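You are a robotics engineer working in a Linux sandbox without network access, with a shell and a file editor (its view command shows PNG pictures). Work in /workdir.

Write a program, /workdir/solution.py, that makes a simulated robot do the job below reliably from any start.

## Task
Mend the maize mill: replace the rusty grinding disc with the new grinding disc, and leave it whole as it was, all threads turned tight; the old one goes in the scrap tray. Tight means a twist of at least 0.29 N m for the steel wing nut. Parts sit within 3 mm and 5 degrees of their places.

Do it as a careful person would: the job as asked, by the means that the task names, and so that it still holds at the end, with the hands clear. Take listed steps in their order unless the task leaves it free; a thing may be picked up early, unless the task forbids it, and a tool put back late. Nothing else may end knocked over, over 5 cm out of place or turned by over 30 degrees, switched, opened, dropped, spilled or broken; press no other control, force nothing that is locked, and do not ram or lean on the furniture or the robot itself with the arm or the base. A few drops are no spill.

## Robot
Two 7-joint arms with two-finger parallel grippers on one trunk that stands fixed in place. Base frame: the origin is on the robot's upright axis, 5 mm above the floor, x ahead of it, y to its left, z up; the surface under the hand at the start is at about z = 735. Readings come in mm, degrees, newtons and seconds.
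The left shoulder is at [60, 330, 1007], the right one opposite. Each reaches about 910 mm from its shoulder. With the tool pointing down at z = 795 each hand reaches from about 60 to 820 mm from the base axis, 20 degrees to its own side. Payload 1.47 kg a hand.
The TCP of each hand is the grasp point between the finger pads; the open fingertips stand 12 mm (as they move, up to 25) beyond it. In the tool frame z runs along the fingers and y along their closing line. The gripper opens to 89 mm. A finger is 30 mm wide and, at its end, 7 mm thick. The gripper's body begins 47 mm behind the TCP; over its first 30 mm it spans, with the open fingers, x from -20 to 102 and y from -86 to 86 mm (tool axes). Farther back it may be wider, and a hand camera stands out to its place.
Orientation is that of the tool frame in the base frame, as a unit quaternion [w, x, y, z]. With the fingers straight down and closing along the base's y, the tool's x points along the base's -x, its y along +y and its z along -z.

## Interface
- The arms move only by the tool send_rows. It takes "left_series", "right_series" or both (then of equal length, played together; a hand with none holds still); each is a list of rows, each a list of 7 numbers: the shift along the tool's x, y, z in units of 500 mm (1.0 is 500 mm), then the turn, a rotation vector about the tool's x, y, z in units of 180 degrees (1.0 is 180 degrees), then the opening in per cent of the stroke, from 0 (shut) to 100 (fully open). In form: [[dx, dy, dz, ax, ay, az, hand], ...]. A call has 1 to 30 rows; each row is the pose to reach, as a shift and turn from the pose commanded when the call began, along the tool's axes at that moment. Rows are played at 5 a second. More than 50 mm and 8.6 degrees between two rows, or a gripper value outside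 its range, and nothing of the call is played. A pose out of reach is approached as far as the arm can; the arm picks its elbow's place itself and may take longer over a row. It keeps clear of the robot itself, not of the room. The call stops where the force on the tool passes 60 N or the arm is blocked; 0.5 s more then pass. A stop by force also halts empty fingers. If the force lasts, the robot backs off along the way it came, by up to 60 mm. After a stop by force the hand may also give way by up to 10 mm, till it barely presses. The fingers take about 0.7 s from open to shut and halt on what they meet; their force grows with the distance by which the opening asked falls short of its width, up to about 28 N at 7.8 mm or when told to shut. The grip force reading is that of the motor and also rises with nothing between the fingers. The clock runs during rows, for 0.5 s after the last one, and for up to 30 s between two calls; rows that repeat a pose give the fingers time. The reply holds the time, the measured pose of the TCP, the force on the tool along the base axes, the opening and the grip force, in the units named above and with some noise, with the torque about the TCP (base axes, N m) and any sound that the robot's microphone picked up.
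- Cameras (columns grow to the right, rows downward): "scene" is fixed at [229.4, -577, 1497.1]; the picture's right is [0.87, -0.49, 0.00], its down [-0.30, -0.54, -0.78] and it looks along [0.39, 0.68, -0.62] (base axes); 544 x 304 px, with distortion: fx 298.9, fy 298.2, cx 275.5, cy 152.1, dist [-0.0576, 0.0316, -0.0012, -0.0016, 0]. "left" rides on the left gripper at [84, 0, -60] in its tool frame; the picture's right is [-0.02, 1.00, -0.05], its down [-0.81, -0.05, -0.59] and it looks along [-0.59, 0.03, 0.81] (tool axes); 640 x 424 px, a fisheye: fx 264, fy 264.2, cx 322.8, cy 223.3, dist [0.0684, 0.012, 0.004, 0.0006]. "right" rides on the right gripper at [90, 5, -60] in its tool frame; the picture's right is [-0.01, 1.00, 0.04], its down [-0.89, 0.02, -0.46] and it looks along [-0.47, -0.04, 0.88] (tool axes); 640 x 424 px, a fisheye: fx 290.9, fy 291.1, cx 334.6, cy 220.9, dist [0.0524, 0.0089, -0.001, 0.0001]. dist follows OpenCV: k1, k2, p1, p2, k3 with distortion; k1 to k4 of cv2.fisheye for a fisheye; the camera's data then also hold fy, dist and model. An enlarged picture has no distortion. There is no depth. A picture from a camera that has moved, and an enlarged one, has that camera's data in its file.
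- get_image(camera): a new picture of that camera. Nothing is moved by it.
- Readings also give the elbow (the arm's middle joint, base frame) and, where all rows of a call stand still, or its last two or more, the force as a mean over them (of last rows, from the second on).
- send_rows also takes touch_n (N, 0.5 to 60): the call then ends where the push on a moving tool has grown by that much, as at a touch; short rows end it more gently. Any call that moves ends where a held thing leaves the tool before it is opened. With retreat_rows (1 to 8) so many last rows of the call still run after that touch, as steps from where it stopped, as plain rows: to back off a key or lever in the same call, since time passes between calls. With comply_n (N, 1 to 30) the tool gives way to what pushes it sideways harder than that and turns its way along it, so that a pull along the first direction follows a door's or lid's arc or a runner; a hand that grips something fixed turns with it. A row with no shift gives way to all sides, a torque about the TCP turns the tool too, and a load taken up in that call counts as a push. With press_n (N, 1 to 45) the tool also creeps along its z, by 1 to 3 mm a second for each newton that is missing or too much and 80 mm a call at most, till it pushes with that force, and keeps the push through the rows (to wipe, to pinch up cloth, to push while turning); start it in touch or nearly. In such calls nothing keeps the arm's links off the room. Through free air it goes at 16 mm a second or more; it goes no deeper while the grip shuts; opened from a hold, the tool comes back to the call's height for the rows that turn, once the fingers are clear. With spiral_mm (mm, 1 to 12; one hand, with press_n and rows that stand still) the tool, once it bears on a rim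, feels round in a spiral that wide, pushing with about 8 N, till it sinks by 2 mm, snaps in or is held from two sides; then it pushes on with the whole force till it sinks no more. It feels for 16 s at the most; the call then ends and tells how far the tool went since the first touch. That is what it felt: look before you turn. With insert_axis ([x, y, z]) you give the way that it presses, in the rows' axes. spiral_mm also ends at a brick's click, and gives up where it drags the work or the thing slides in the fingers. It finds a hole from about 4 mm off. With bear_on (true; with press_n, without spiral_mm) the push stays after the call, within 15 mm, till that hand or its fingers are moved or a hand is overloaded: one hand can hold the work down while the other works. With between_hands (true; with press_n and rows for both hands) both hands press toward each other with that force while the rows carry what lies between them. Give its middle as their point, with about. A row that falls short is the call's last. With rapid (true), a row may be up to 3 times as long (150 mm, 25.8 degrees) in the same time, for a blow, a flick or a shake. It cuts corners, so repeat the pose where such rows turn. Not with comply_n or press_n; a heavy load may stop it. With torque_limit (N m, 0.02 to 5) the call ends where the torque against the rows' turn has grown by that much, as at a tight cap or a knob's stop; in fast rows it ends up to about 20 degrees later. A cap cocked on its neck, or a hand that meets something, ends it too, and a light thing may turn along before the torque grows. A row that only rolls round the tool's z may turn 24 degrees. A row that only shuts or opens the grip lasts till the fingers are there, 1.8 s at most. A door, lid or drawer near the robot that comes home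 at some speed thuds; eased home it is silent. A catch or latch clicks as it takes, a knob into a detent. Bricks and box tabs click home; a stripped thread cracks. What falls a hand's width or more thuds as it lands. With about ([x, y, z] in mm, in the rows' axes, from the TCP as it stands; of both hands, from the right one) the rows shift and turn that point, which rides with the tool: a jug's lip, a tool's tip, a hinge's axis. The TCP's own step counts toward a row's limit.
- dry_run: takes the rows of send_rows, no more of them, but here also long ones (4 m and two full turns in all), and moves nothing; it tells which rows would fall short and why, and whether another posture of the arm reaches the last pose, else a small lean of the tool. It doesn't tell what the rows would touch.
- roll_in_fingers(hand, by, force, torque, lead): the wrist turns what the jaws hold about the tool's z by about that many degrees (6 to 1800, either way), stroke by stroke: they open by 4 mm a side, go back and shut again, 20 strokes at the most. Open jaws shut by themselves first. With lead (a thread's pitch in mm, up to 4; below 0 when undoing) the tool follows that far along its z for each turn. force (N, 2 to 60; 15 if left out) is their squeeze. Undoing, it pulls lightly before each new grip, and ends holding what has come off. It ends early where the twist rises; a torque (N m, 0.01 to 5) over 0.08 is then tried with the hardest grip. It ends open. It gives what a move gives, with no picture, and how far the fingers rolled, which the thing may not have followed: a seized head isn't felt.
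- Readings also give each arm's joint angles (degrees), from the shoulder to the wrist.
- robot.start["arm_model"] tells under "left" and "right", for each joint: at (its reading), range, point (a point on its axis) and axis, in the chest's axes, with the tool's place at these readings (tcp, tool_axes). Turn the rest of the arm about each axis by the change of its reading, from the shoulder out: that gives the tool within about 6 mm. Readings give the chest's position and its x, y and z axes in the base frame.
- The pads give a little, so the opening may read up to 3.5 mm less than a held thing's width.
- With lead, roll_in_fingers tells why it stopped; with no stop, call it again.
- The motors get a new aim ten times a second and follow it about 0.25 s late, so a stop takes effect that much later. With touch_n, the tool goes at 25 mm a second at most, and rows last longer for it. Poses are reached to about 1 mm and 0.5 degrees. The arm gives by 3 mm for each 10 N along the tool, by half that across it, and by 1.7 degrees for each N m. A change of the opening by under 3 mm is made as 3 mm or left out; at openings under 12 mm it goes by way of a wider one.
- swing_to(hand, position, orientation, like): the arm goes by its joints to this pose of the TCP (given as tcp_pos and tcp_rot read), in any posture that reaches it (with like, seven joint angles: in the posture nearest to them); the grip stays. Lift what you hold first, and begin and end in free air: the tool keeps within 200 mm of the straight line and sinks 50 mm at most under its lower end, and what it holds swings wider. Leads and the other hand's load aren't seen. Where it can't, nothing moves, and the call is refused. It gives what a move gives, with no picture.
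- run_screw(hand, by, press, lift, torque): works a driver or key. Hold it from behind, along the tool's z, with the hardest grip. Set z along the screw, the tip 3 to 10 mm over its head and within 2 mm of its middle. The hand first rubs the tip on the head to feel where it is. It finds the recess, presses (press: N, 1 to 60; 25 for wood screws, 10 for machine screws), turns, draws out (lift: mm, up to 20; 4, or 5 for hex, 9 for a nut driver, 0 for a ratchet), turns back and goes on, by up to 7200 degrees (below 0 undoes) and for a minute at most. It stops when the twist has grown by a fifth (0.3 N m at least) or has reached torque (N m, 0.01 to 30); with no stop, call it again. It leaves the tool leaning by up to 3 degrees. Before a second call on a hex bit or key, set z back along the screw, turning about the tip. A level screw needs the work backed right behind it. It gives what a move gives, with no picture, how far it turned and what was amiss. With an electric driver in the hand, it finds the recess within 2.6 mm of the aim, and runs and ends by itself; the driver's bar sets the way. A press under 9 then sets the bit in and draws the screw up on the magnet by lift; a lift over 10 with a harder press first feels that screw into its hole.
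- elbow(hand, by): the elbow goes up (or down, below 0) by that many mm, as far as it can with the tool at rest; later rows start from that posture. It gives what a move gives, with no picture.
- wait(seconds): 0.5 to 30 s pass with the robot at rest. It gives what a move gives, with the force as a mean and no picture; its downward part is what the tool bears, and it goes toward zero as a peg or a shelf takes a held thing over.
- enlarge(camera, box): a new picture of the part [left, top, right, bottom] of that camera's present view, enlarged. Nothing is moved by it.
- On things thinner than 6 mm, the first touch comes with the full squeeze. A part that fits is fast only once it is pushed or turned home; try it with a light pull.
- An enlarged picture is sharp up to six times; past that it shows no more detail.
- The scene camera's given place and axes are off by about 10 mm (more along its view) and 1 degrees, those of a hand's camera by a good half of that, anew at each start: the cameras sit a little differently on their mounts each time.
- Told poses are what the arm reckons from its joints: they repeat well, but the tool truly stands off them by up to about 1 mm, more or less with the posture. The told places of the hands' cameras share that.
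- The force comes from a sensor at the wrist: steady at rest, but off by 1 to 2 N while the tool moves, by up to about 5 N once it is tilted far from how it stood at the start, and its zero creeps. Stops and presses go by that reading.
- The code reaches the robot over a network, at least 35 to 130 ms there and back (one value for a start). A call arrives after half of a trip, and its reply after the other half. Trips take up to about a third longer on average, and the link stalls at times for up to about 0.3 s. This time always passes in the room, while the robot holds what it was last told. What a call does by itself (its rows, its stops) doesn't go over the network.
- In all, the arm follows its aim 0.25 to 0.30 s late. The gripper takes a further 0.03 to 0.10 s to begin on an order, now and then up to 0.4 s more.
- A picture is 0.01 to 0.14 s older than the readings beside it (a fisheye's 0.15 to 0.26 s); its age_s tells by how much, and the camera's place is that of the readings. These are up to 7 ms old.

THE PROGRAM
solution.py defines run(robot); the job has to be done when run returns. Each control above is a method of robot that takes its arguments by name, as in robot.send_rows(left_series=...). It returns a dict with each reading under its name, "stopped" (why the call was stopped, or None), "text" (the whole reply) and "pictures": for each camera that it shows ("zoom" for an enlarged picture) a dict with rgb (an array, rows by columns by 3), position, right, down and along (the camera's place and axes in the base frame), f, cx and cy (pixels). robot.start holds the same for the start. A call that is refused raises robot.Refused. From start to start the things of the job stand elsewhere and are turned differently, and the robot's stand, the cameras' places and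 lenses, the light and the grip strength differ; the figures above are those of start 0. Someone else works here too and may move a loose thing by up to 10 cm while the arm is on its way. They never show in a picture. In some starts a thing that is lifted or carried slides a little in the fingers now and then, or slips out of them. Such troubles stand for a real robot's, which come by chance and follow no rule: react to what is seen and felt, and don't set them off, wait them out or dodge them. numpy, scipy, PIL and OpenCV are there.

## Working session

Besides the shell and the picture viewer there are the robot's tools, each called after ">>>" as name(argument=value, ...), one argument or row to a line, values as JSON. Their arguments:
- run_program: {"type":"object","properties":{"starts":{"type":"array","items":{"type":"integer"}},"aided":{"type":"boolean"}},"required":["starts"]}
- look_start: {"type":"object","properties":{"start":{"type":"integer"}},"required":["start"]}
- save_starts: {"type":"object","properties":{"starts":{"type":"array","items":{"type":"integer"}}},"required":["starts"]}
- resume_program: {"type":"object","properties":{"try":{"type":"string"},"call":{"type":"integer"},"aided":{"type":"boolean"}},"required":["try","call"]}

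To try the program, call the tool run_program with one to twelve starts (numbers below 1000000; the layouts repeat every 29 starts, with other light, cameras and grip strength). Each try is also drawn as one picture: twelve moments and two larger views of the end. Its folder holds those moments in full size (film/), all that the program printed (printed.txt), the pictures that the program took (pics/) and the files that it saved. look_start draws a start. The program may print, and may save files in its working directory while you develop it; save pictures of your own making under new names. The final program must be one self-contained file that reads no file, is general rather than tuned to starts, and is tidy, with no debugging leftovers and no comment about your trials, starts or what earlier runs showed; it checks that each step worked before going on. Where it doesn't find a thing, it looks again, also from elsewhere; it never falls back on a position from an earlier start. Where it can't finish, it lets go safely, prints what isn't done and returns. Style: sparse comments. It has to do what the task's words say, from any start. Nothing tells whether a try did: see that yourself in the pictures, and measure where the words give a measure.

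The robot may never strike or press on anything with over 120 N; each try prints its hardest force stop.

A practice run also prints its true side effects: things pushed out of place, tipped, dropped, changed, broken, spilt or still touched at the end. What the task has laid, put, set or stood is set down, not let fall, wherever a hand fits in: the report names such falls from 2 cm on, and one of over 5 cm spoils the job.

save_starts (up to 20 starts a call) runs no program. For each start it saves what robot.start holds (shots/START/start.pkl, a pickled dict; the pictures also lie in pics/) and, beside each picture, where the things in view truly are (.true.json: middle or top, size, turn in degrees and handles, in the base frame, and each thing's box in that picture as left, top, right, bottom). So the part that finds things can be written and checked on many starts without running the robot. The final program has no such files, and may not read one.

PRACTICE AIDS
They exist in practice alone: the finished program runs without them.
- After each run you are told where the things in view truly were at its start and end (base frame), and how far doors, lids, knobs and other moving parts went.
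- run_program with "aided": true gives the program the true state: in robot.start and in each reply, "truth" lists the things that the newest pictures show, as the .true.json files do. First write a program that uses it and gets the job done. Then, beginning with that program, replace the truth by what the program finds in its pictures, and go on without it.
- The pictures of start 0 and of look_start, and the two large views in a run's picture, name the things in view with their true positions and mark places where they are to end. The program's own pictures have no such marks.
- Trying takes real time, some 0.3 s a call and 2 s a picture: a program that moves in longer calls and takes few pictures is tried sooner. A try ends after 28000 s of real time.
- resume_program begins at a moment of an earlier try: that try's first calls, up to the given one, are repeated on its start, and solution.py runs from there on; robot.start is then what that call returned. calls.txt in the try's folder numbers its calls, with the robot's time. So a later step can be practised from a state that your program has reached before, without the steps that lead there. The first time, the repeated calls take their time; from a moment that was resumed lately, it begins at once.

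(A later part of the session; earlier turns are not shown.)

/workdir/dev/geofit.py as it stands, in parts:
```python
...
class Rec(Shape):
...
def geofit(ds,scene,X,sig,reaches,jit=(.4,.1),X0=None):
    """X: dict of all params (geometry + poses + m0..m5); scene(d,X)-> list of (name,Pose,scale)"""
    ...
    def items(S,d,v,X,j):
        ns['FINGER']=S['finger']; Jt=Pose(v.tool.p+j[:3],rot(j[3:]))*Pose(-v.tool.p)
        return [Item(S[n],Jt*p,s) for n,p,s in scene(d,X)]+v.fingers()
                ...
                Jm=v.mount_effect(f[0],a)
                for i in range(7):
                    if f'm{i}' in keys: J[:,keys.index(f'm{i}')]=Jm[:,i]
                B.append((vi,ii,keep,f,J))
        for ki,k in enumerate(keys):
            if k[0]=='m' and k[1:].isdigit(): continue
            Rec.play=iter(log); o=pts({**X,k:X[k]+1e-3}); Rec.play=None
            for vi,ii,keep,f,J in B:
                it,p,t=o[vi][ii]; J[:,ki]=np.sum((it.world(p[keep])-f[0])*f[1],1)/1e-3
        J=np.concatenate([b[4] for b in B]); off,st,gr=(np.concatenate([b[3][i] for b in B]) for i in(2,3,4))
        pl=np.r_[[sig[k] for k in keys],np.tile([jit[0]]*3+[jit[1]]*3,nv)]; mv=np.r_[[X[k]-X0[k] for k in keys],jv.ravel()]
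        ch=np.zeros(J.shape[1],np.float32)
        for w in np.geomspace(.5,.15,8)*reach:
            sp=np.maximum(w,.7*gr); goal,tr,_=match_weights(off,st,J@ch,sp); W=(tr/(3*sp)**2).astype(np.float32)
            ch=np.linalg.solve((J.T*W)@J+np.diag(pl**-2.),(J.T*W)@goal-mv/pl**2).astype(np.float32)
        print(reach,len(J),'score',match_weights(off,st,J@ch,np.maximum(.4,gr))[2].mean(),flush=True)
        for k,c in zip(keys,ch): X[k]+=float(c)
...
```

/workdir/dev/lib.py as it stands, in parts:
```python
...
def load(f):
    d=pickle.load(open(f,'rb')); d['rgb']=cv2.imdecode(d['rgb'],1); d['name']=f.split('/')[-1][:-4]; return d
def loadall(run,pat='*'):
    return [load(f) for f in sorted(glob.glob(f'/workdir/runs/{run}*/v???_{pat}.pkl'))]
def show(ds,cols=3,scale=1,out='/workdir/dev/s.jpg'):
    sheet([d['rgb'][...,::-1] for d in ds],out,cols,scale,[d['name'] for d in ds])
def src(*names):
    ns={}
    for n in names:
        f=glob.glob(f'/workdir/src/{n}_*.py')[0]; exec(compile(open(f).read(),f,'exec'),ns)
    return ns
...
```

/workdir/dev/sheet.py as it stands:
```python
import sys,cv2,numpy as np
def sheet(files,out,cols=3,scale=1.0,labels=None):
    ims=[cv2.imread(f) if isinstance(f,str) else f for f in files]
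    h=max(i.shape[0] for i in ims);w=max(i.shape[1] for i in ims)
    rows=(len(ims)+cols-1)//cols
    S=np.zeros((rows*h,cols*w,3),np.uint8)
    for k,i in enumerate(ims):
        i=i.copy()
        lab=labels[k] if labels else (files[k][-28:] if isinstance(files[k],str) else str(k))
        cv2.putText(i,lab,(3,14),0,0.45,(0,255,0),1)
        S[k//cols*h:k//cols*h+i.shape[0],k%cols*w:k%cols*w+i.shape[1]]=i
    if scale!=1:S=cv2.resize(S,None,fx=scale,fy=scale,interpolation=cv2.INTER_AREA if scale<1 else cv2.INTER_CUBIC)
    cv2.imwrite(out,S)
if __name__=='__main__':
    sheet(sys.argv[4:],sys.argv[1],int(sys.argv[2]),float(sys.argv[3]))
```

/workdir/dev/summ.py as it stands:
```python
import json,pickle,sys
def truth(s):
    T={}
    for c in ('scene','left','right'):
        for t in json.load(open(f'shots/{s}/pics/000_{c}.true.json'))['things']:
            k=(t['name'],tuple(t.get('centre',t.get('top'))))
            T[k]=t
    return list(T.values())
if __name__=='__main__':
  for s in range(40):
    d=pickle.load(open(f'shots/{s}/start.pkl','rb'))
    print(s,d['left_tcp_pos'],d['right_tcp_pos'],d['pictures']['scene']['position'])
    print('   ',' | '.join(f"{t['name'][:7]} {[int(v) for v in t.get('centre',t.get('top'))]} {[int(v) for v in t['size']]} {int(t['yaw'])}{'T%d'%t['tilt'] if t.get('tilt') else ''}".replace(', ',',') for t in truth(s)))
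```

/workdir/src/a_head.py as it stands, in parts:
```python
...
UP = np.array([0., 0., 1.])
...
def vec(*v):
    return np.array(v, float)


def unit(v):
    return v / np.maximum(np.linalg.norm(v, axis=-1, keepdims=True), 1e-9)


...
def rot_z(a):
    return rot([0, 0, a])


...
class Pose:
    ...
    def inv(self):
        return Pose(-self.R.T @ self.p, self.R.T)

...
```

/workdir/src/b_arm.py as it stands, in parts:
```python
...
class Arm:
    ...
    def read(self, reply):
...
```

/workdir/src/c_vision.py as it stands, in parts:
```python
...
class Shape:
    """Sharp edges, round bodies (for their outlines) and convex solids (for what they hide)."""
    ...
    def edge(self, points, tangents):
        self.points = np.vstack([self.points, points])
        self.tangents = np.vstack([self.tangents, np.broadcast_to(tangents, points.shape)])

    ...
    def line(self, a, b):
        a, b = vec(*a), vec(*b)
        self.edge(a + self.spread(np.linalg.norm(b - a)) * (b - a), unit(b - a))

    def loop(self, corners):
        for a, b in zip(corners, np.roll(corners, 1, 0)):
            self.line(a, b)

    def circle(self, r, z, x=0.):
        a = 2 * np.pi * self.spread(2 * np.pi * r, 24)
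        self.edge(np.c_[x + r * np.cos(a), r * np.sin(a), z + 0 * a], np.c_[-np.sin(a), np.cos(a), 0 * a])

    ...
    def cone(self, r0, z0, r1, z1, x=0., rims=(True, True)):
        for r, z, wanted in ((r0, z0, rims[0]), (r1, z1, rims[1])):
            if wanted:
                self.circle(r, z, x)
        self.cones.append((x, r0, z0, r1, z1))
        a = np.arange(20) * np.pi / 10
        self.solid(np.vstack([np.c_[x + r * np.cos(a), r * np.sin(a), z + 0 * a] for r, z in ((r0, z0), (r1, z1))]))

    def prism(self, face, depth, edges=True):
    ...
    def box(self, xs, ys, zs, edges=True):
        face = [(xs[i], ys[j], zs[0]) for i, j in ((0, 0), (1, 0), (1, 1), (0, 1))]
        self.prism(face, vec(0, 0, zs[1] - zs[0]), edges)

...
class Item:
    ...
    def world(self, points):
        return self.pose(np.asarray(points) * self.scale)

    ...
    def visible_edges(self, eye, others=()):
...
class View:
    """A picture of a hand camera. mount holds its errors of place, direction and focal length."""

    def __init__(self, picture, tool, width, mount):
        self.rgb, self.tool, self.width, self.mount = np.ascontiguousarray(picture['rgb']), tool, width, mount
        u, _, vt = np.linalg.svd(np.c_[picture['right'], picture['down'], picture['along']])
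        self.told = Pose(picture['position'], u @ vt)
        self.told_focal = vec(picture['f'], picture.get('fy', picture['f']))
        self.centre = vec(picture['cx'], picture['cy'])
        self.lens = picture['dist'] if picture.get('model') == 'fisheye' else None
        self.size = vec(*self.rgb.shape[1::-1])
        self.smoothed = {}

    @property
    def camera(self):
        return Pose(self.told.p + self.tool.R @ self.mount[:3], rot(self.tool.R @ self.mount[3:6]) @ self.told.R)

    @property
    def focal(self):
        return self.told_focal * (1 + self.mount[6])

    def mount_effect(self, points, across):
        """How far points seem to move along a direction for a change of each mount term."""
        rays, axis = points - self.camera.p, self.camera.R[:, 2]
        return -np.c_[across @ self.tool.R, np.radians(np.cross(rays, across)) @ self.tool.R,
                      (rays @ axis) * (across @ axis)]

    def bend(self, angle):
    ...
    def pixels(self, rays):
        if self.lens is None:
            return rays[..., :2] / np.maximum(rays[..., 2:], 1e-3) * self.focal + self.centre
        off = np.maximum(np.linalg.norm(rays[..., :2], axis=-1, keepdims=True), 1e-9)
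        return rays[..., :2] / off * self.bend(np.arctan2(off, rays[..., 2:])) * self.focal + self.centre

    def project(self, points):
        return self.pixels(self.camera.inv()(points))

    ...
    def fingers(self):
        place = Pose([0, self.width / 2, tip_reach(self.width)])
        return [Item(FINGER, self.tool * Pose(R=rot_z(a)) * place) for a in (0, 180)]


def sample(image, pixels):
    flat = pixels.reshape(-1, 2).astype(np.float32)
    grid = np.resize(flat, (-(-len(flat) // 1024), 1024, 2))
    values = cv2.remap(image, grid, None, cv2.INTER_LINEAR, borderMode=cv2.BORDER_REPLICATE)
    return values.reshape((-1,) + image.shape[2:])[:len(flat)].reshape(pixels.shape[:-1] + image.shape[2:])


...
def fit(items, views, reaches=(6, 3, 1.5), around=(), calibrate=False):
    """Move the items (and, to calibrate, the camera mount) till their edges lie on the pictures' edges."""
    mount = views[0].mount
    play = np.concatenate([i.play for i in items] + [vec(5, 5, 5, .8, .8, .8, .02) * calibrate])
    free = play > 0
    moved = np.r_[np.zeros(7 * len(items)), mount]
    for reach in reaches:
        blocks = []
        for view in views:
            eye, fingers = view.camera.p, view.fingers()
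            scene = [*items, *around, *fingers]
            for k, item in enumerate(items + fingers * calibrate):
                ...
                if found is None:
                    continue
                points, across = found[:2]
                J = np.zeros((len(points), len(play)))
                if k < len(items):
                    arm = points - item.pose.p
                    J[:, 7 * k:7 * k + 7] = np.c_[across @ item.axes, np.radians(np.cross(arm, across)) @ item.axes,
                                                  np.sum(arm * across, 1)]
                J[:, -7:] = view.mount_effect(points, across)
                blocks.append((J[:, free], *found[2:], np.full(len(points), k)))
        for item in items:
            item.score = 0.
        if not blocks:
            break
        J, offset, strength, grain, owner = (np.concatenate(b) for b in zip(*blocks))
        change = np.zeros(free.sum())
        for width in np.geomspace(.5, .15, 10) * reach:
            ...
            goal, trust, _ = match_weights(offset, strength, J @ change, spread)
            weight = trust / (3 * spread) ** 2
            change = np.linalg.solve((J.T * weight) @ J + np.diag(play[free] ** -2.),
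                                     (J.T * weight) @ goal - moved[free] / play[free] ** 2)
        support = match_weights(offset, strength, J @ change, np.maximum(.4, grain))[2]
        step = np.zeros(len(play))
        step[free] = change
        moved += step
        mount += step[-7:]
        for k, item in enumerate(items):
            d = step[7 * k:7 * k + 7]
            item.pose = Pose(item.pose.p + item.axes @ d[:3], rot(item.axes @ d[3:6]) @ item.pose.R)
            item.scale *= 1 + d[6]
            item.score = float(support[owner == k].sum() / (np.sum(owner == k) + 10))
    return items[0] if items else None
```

```bash
cd /workdir/dev; sed -i 's/it,p,t=o\[vi\]\[ii\]; J\[:,ki\]=/it,p,t=o[vi][ii]\n                if len(p)==len(keep): J[:,ki]=/' geofit.py; python3 cal2.py | tail -6 | head -5
cat > cal3.py <<'E'
from geofit import *
import io,contextlib
G=json.load(open('G.json')); X=json.load(open('X.json')); X.update(G); X.update(f_z=-.5,f_c=-.55,f_y=.13,f_t=7.03,f_k=14.,m6=0,m0=2.9,m2=-3.5,c_rt=6.,c_zt=18.5); X0=dict(X)
ds=[d for d in loadall('006') if 'held' not in d['name'] and 'nut' not in d['name']]
for d in ds: d['width']=88.7
ps={k:1. for k in X if k not in G}; ps.update(s=.01,m0=5,m1=5,m2=5,cupA=0,m6=0)
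with contextlib.redirect_stdout(io.StringIO()):
    geofit(ds,scene,X,ps,(3,2,1.5),(.4,.1),X0)
    V,I,jv=geofit(ds,scene,X,{**ps,**{k:.3 for k in G if k[:2]!='f_' and k!='sx'}},(1.2,1,1),(.4,.1),X0)
print(' '.join(f"{k}={v:.2f}"+(f"/{G[k]:.2f}" if k in G and abs(G[k]-v)>.08 else '') for k,v in X.items()),X['s'])
E
python3 cal3.py
```

```text
16 s 0.9998 dxyz [-0.07  0.01 -0.01 -0.27] m [-0.26  4.04  2.86 -0.53 -0.14  0.73] 0.0000 fing [ 0.13 -1.01  7.09 13.99 -1.1 ] [0.11 0.11 0.13 0.02 0.02 0.01]
20 s 1.0000 dxyz [ 0.25  0.21  0.01 -0.02] m [ 1.63 -3.35  4.92  0.09 -0.09 -0.26] 0.0000 fing [ 0.11 -0.17  6.98 13.94 -0.17] [0.06 0.16 0.15 0.01 0.03 0.03]
22 s 1.0001 dxyz [-0.7   1.01 -0.04  0.12] m [ 3.94  0.99  7.58 -0.26 -0.7   0.03] 0.0000 fing [ 0.06 -0.45  6.87 13.85 -0.63] [0.12 0.41 0.17 0.03 0.03 0.06]
28 s 0.9990 dxyz [-0.22  0.15 -0.02 -0.62] m [-3.34 -0.63 -1.89 -0.13 -0.11  0.79] 0.0000 fing [ 0.04 -1.71  7.05 14.02 -1.55] [0.17 0.1  0.27 0.05 0.02 0.07]
39 s 0.9999 dxyz [ 0.58  0.97 -0.05 -0.36] m [ 1.82 10.41 -2.36  0.18 -0.44  0.35] 0.0000 fing [-0.02 -1.11  6.94 13.79 -1.07] [0.44 0.41 0.26 0.04 0.02 0.1 ]
f_hw=15.00 f_t=7.03 f_len=37.52 f_y=0.13 f_z=-0.50/-0.81 fd_r=44.93 fd_z0=106.94/106.84 fd_z1=111.72/111.64 fl_r=47.98 fl_z0=99.97/99.84 ear_x=79.26 ear_y=11.39 ear_z0=96.01 ear_z1=103.64 sx=68.00 post_r=9.26/9.53 post_z=140.12/139.99 stud_r=3.94/4.14 stud_z=175.55 stud_rt=2.98 stud_zt=176.88/176.75 sq=7.05 sq_z=130.22/130.00 pin_r=4.78 pin_z=141.03 pin_rt=3.61 pin_zt=142.82/142.74 gr_w=0.61 gr_a=0.00 d_r=44.92 d_z=5.05/4.92 hub_r=17.01 hub_z0=6.48 hub_z=21.94/22.26 hole=7.49 rib_w=1.72 rib_z=7.82 rib_r=41.57 c_r=11.92 c_z=15.79/15.63 c_rt=5.98/6.71 c_zt=18.45/19.27 c_g=9.88/9.72 b_r=11.83/11.93 b_z=22.10/21.82 b_hole=4.53 bar_y=10.83 bar_z0=14.07/14.17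 bar_z1=20.76/20.84 col_r0=10.91 col_r1=8.99 col_z=29.18 scr_r=3.92 h_x=15.60/15.68 h_y=2.92/2.72 h_z0=40.74/40.83 h_z1=56.28 n_r0=9.48 n_r1=7.55 n_z=11.07/10.97 n_hole=4.40 w_t=1.83 w0r=8.76/8.24 w0z=0.08/0.70 w1r=20.62 w1z=10.73/10.60 w2r=19.87 w2z=19.57/19.48 w3r=13.03 w3z=19.74/19.57 w4r=6.89 w4z=10.37 s=1.02 tz=732.33 x=569.76 y=1.65 yaw=0.45 zd=111.87/111.78 bridgeX=400.21 bridgeY=300.06 bridgeA=-0.45 cupX=400.65 cupY=188.73 cupA=0.00 rustyX=399.62 rustyY=-100.78 rustyA=0.52 newX=500.86 newY=194.53 newA=-114.98 m0=2.80 m1=3.02 m2=-2.21 m3=0.03 m4=-0.03 m5=-0.52 m6=0.00 f_k=14.00 f_c=-0.55/-0.88 1.0244116150410263
```

```bash
cd /workdir; cat > src/d_models.py <<'E'


# ---------------------------------------------------------------- the parts

STUD_X, STUD_TOP, PIN_TOP = 68., 176.8, 142.8
DISC_SEAT, CUP_SEAT, BRIDGE_SEAT, NUT_SEAT = 111.85, 133.85, 140., 162.
PITCH, THREAD_LENGTH = 1.25, 8.8


def finger_shape():
    s = Shape(1.5)
    s.line((-15, .13, -4), (-15, .13, -32))
    s.line((-11, .13, -.6), (11, .13, -.6))
    s.line((16, 7.03, -4), (16, 7.03, -12))
    s.line((8, 14, -14), (8, 14, -34))
    s.spacing = .4
    s.line((14.8, 2.7, -.65), (14.8, 6.3, -.65))
    s.box((-15, 15), (.3, 6.8), (-45, -1), False)
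    s.box((-7.5, 7.5), (6, 13.5), (-70, -12), False)
    return s


def mill_shape():
    s = Shape()
    s.cone(44.95, 106.9, 44.95, 111.75)
    s.cone(48, 99.9, 48, 106.9)
    for side in (-1, 1):
        s.box((side * 40, side * 79.3), (-11.4, 11.4), (96, 103.6))
        s.cone(9.35, 103.6, 9.35, BRIDGE_SEAT, side * STUD_X)
        s.cone(3.95, BRIDGE_SEAT, 3.95, 175.5, side * STUD_X)
        s.circle(3, STUD_TOP, side * STUD_X)
    s.box((-7, 7), (-7, 7), (111.75, 130.1))
    s.cone(4.8, 130.1, 4.8, 141)
    s.circle(3.6, PIN_TOP)
    return s


def disc_shape():
    s = Shape()
    s.cone(44.95, 0, 44.95, 5)
    s.cone(17, 6.5, 17, 22)
    for a in range(45, 360, 90):
        for y in (-1.7, 1.7):
            s.line(rot_z(a) @ (19, y, 7.8), rot_z(a) @ (40.5, y, 7.8))
    s.spacing = .6
    for z in (0, 22):
        s.loop([rot_z(a) @ (7.5, 7.5, z) for a in range(0, 360, 90)])
    return s


def cup_shape():
    s = Shape(1.)
    s.cone(11.93, 0, 11.93, 15.75)
    s.cone(11.93, 15.75, 6, 18.4, rims=(False, False))
    s.circle(11.93, 9.85)
    s.circle(5.4, 0)
    return s


def bridge_shape():
    s = Shape()
    for side in (-1, 1):
        s.cone(11.88, 0, 11.88, 22, side * STUD_X)
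        for z in (0, 22):
            s.circle(4.5, z, side * STUD_X)
        for z in (14.1, 20.8):
            s.line((-60, side * 10.83, z), (60, side * 10.83, z))
    s.box((-62, 62), (-10.83, 10.83), (14.1, 20.8), False)
    s.cone(10.9, 22, 9, 29.2)
    s.cone(3.9, 29.2, 3.9, 40.8, rims=(False, False))
    s.box((-15.6, 15.6), (-2.85, 2.85), (40.8, 56.3))
    return s


def nut_shape():
    s = Shape(1.)
    s.cone(9.5, 0, 7.55, 11)
    for z in (0, 11):
        s.circle(4.4, z)
    wing = (8.5, .3), (20.6, 10.7), (19.9, 19.5), (13, 19.6), (6.9, 10.4)
    for side in (-1, 1):
        s.prism([(side * r, -1.83, z) for r, z in wing], vec(0, 3.66, 0))
    return s


FINGER, MILL, DISC, CUP = finger_shape(), mill_shape(), disc_shape(), cup_shape()
BRIDGE, NUT = bridge_shape(), nut_shape()


def stack_shape(*layers):
    """The mill with parts on its axis, each given as (shape, height)."""
    s = Shape()
    for shape, z in ((MILL, 0),) + layers:
        s.edge(shape.points + z * UP, shape.tangents)
        s.cones += [(x, r0, z0 + z, r1, z1 + z) for x, r0, z0, r1, z1 in shape.cones]
        s.solids += [np.c_[p[:, :3], p[:, 3] - z * p[:, 2]] for p in shape.solids]
    return s


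WHOLE_MILL = stack_shape((DISC, DISC_SEAT), (CUP, CUP_SEAT), (BRIDGE, BRIDGE_SEAT))
E
cat >> src/c_vision.py <<'E'


def best_fit(guesses, views, reaches=(6, 3), around=()):
    """The guess that fits best after each has been fitted roughly and the best three finely."""
    rough = sorted((fit([g], views, reaches, around) for g in guesses), key=lambda g: -g.score)
    return max((fit([g], views, (3, 1.5, 1), around) for g in rough[:3]), key=lambda g: g.score)


def calibrate_on_fingers(views):
    """Set the camera's mount from where the dark fingers show in its pictures."""
    mount = views[0].mount
    shifts = np.mgrid[-18:19:2, -18:19:2, -18:19:2].reshape(3, -1).T.astype(float)
    contrast = np.zeros(len(shifts))
    for view in views:
        grey = np.log(cv2.GaussianBlur(view.rgb.max(2).astype(np.float32), (0, 0), 3).clip(25, 110))
        camera = view.camera
        for finger in view.fingers():
            points, tangents = finger.visible_edges(camera.p)
            out = unit(np.cross(tangents, points - camera.p))
            out *= np.sign(np.sum(out * (points - finger.world([0, 4, -20])), 1))[:, None]
            for side in (-1, 1):
                rays = camera.inv()(points + 1.5 * side * out) - (shifts @ view.tool.R.T @ camera.R)[:, None]
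                contrast += side * sample(grey, view.pixels(rays)).sum(1)
    mount[:3] += shifts[contrast.argmax()]
    fit([], views, (3, 2, 1.2, 1), calibrate=True)
E
python3 - <<'E'
p='/workdir/src/c_vision.py'; s=open(p).read()
s=s.replace("self.told_focal = vec","self.focal = vec").replace('''    @property
    def focal(self):
        return self.told_focal * (1 + self.mount[6])

''','').replace('''        rays, axis = points - self.camera.p, self.camera.R[:, 2]
        return -np.c_[across @ self.tool.R, np.radians(np.cross(rays, across)) @ self.tool.R,
                      (rays @ axis) * (across @ axis)]
''','''        return -np.c_[across @ self.tool.R, np.radians(np.cross(points - self.camera.p, across)) @ self.tool.R]
''').replace(", .8, .02) * calibrate",", .8) * calibrate").replace("J[:, -7:] = view","J[:, -6:] = view").replace("mount += step[-7:]","mount += step[-6:]").replace("self.mount[3:6]","self.mount[3:]").replace("errors of place, direction and focal length.","shift and turn against its told place.")
open(p,'w').write(s)
E
cd dev; cat > t1.py <<'E'
from lib import *
import time
globals().update(src('a','b','c','d'))
ref={0:[10.27,3.04,-3.72,.75,-.13,.19],1:[.41,-3.33,12.28,.28,1.04,.49],3:[-7.33,-.21,7.76,.21,-.09,.6],8:[1.6,3.05,-3.21,.26,-.03,-.41],11:[4.29,5.39,-2.6,.66,.09,-.12],13:[3.58,-.08,2.09,.13,-.19,-.21],16:[-.26,4.04,2.86,-.53,-.14,.73],20:[1.63,-3.35,4.92,.09,-.09,-.26],22:[3.94,.99,7.58,-.26,-.7,.03],28:[-3.34,-.63,-1.89,-.13,-.11,.79],39:[1.82,10.41,-2.36,.18,-.44,.35]}
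def mk(d,m): return View(d,Pose(d['tool_p'],d['tool_R']),88.7 if d['width']>87.5 else d['width'],m)
if __name__=='__main__':
  for st in ref:
    ds=[load(f) for f in sorted(glob.glob(f'../runs/007_start{st}/v*_fing.pkl'))]
    m=np.zeros(6); t=time.time(); calibrate_on_fingers([mk(d,m) for d in (ds[0],ds[2])]); print(st,m-ref[st],round(time.time()-t,2))
  ds=[load(f) for f in sorted(glob.glob(f'../runs/007_start13/v*.pkl')) if 'surv' in f or 'near' in f][2:]
  show(ds,3,.8)
E
python3 t1.py
```

```text
0 [ 0.17 -0.37 -0.71 -0.27  0.04 -0.03] 0.18
1 [ 0.03 -0.36  0.75 -0.19 -0.21 -0.14] 0.14
3 [-0.21 -0.22 -0.19 -0.13  0.1  -0.01] 0.14
8 [-0.01 -0.4   1.28 -0.23 -0.1  -0.07] 0.14
11 [ 0.18 -0.42 -0.58 -0.26  0.24  0.16] 0.13
13 [ 0.05 -0.28  0.32 -0.12  0.18 -0.05] 0.14
16 [-0.12 -0.36  0.39 -0.15  0.13 -0.14] 0.14
20 [ 0.09 -0.04 -0.76 -0.16  0.09  0.06] 0.13
22 [-0.1  -0.2  -1.4  -0.13  0.62 -0.  ] 0.14
28 [ 7.72 -0.89  1.13 -0.51 -0.29 -0.03] 0.14
39 [-0.16 -0.84 -0.27 -0.4   0.46 -0.26] 0.16
```

View /workdir/dev/s.jpg

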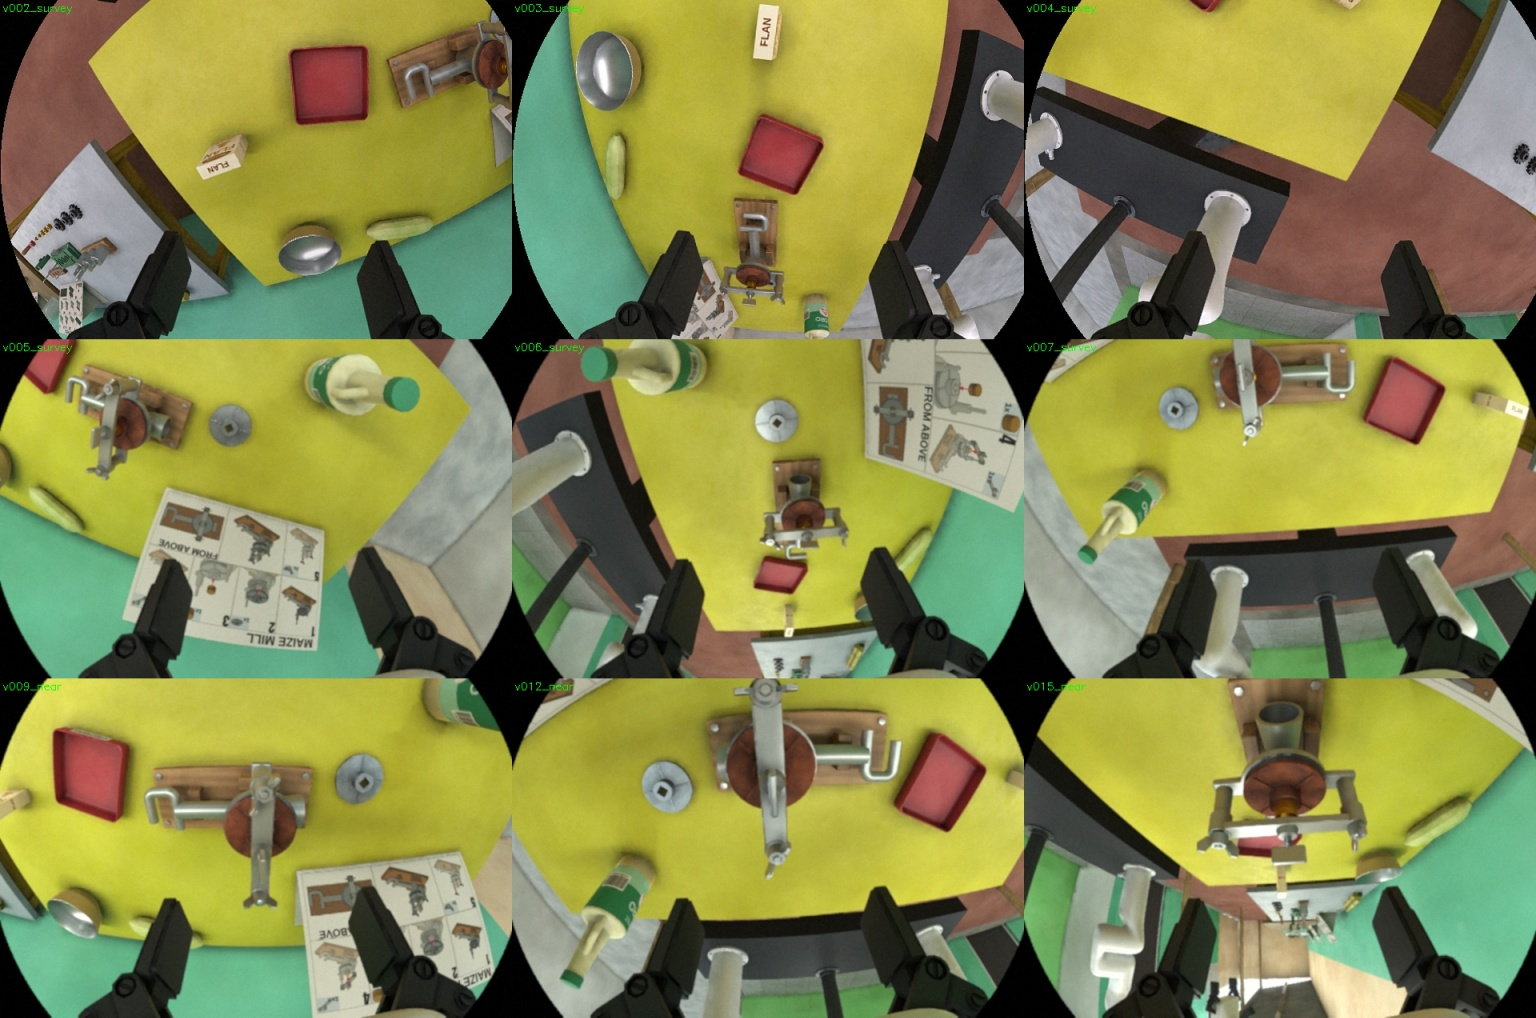

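```bash
cd /workdir; cat > src/e_table.py <<'E'


# ---------------------------------------------------------------- the table and what stands on it

CORNER, EXTENT = vec(200, -660), vec(800, 1440)
TABLE_GUESS = 738.


def level_grid(cell, z):
    x, y = np.meshgrid(*(c + np.arange(0, e, cell) for c, e in zip(CORNER, EXTENT)), indexing='ij')
    return np.stack([x, y, np.full(x.shape, z)], -1)


def hues(view):
    """Red and blue against green, pixel by pixel."""
    image = np.log(cv2.GaussianBlur(view.rgb.astype(np.float32), (0, 0), .8) + 12)
    return image[..., ::2] - image[..., 1:2]


def table_pixels(view, table):
    """Mask of the pixels that show bare table: its usual colour, and free of edges."""
    spots = view.project(level_grid(16, table)[5:40, 12:70].reshape(-1, 3))
    spots = spots[view.inside(spots)]
    if len(spots) < 20:
        return np.zeros(view.rgb.shape[:2], np.float32)
    smooth = cv2.GaussianBlur(view.rgb.astype(np.float32), (0, 0), 1) + 5
    shares = smooth / smooth.sum(2, keepdims=True)
    colours = sample(shares, spots)
    usual = np.median(colours, 0)
    for radius in (.1, .05, .03):
        weights = np.exp(-np.sum((colours - usual) ** 2, 1) / radius ** 2) + 1e-12
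        usual = weights @ colours / weights.sum()
    off = np.linalg.norm(shares - usual, axis=2)
    slope = np.linalg.norm(np.gradient(np.log(smooth + 35), axis=(0, 1)), axis=(0, 3))
    labels, n = ndimage.label(ndimage.binary_opening((off < .07) & (slope < .04), iterations=2))
    index = np.arange(1, n + 1)
    good = (ndimage.mean(off, labels, index) < .035) & (np.bincount(labels.ravel())[1:] > 150)
    return np.r_[False, good][labels].astype(np.float32)


def peaks(values, cell, apart, count):
    """Table positions of the highest local maxima of a map."""
    values, found = values.copy(), []
    for _ in range(count):
        i, j = np.unravel_index(values.argmax(), values.shape)
        if values[i, j] <= 0:
            break
        found.append(CORNER + cell * vec(i, j))
        cv2.circle(values, (int(j), int(i)), int(apart / cell), 0, -1)
    return found


def spot_response(image, inner, outer):
    """Mean within the inner radius less the mean in a ring around it (in cells)."""
    n = int(outer[1]) + 1
    r = np.hypot(*np.mgrid[-n:n + 1, -n:n + 1])
    core, ring = r <= inner, (r >= outer[0]) & (r <= outer[1])
    return cv2.filter2D(image.astype(np.float32), -1, core / core.sum() - ring / ring.sum())


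def red_spots(views, z, low, high, inner, outer):
    """Places at height z where the views agree on a spot of a redness between low and high."""
    grid = level_grid(4, z)
    votes, seen = 0, .5
    for view in views:
        red, pixels = hues(view)[..., 0], view.project(grid)
        inside = view.inside(pixels)
        votes = votes + inside * sample(((red > low) & (red < high)).astype(np.float32), pixels)
        seen = seen + inside
    response = spot_response(votes / seen, inner / 4, vec(*outer) / 4)
    return peaks((response - .12) * (grid[..., 0] > 330), 4, 60, 4)


class TableMap:
    """What may be occupied above the table: all that no view shows against bare table."""
    CELL, LAYERS = 8., 37

    def __init__(self, views, table):
        self.table = table
        masks = [table_pixels(view, table) for view in views]

        def occupied(points):
            result = np.ones(len(points), bool)
            for view, mask in zip(views, masks):
                if result.any():
                    pixels = view.project(points[result])
                    result[result] = ~(view.inside(pixels) & (sample(mask, pixels) > .5))
            return result

        fine = level_grid(2, table + 4)
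        self.footprint = occupied(fine.reshape(-1, 3)).reshape(fine.shape[:2])
        grid = level_grid(self.CELL, table)
        self.cells = np.zeros(grid.shape[:2] + (self.LAYERS + 12,), bool)
        below = ndimage.binary_opening(self.footprint, iterations=2)[::4, ::4] & (grid[..., 0] > 290)
        for k in range(self.LAYERS):
            below = ndimage.binary_dilation(below) & (grid[..., 0] > 290)
            below[below] = occupied(grid[below] + UP * self.CELL * (k + .5))
            self.cells[..., k] = below

    def spots(self, inner, outer, count=6):
        """Places where something of about this size stands free."""
        response = spot_response(self.footprint, inner / 2, vec(*outer) / 2)
        return peaks(response - .3, 2, 2 * inner + 10, count)
E
cd dev; cat > t2.py <<'E'
from t1 import *
import os; os.chdir('/workdir')
from summ import truth
ims=[];ms=[]
for st in ref:
    fs=sorted(glob.glob(f'runs/007_start{st}/v*.pkl')); mt={'left':np.array(ref[st]),'right':np.zeros(6)}
    ds=[load(f) for f in fs if 'surv' in f or 'near' in f]; V=[mk(d,mt[d['side']]) for d in ds]
    calibrate_on_fingers([V[1],V[2]])
    T=truth(st); g=lambda n:np.array([t.get('centre',t.get('top')) for t in T if n in t['name']][0][:2]); tz=[t for t in T if 'new' in t['name']][0]['foot_top_z'][0]
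    t0=time.time(); M=TableMap(V,tz); t1=time.time()-t0
    def col(p): 
        c=np.array([sample(hues(v),v.project(np.array([p])))[0] for v in V[:8] if v.inside(v.project(np.array(p)))]); return np.median(c,0)
    print(st,'%.1f'%t1,'rust',col([*g('rusty')+[0,-30],tz+118]),'tray',col([*g('scrap'),tz+3]),'board',col([*g('rusty')+[-35,-100],tz+15]),'tab',col([350,0,tz]),[np.round(np.linalg.norm(p-g('rusty'))).item() for p in red_spots(V[:8],738+117,.55,9,42,(55,70))],[np.round(np.linalg.norm(p-g('scrap'))).item() for p in red_spots(V[:8],738+10,.6,9,70,(110,125))],[np.round(np.linalg.norm(p-g('new'))).item() for p in M.spots(42,(52,60))])
    H=(M.cells*np.arange(1,M.cells.shape[2]+1)).max(2); im=cv2.applyColorMap(cv2.resize((H*6.8).astype(np.uint8),None,fx=4,fy=4,interpolation=0),cv2.COLORMAP_JET); im[~M.footprint]//=2
    ims.append(cv2.resize(im[::-1,::-1],None,fx=.7,fy=.7,interpolation=cv2.INTER_AREA))
sheet(ims,'dev/s.jpg',3,1,[str(s) for s in ref])
E
python3 t2.py
```

```text
Traceback (most recent call last):
  File "/workdir/dev/t2.py", line 10, in <module>
    t0=time.time(); M=TableMap(V,tz); t1=time.time()-t0
                      ^^^^^^^^
NameError: name 'TableMap' is not defined
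```

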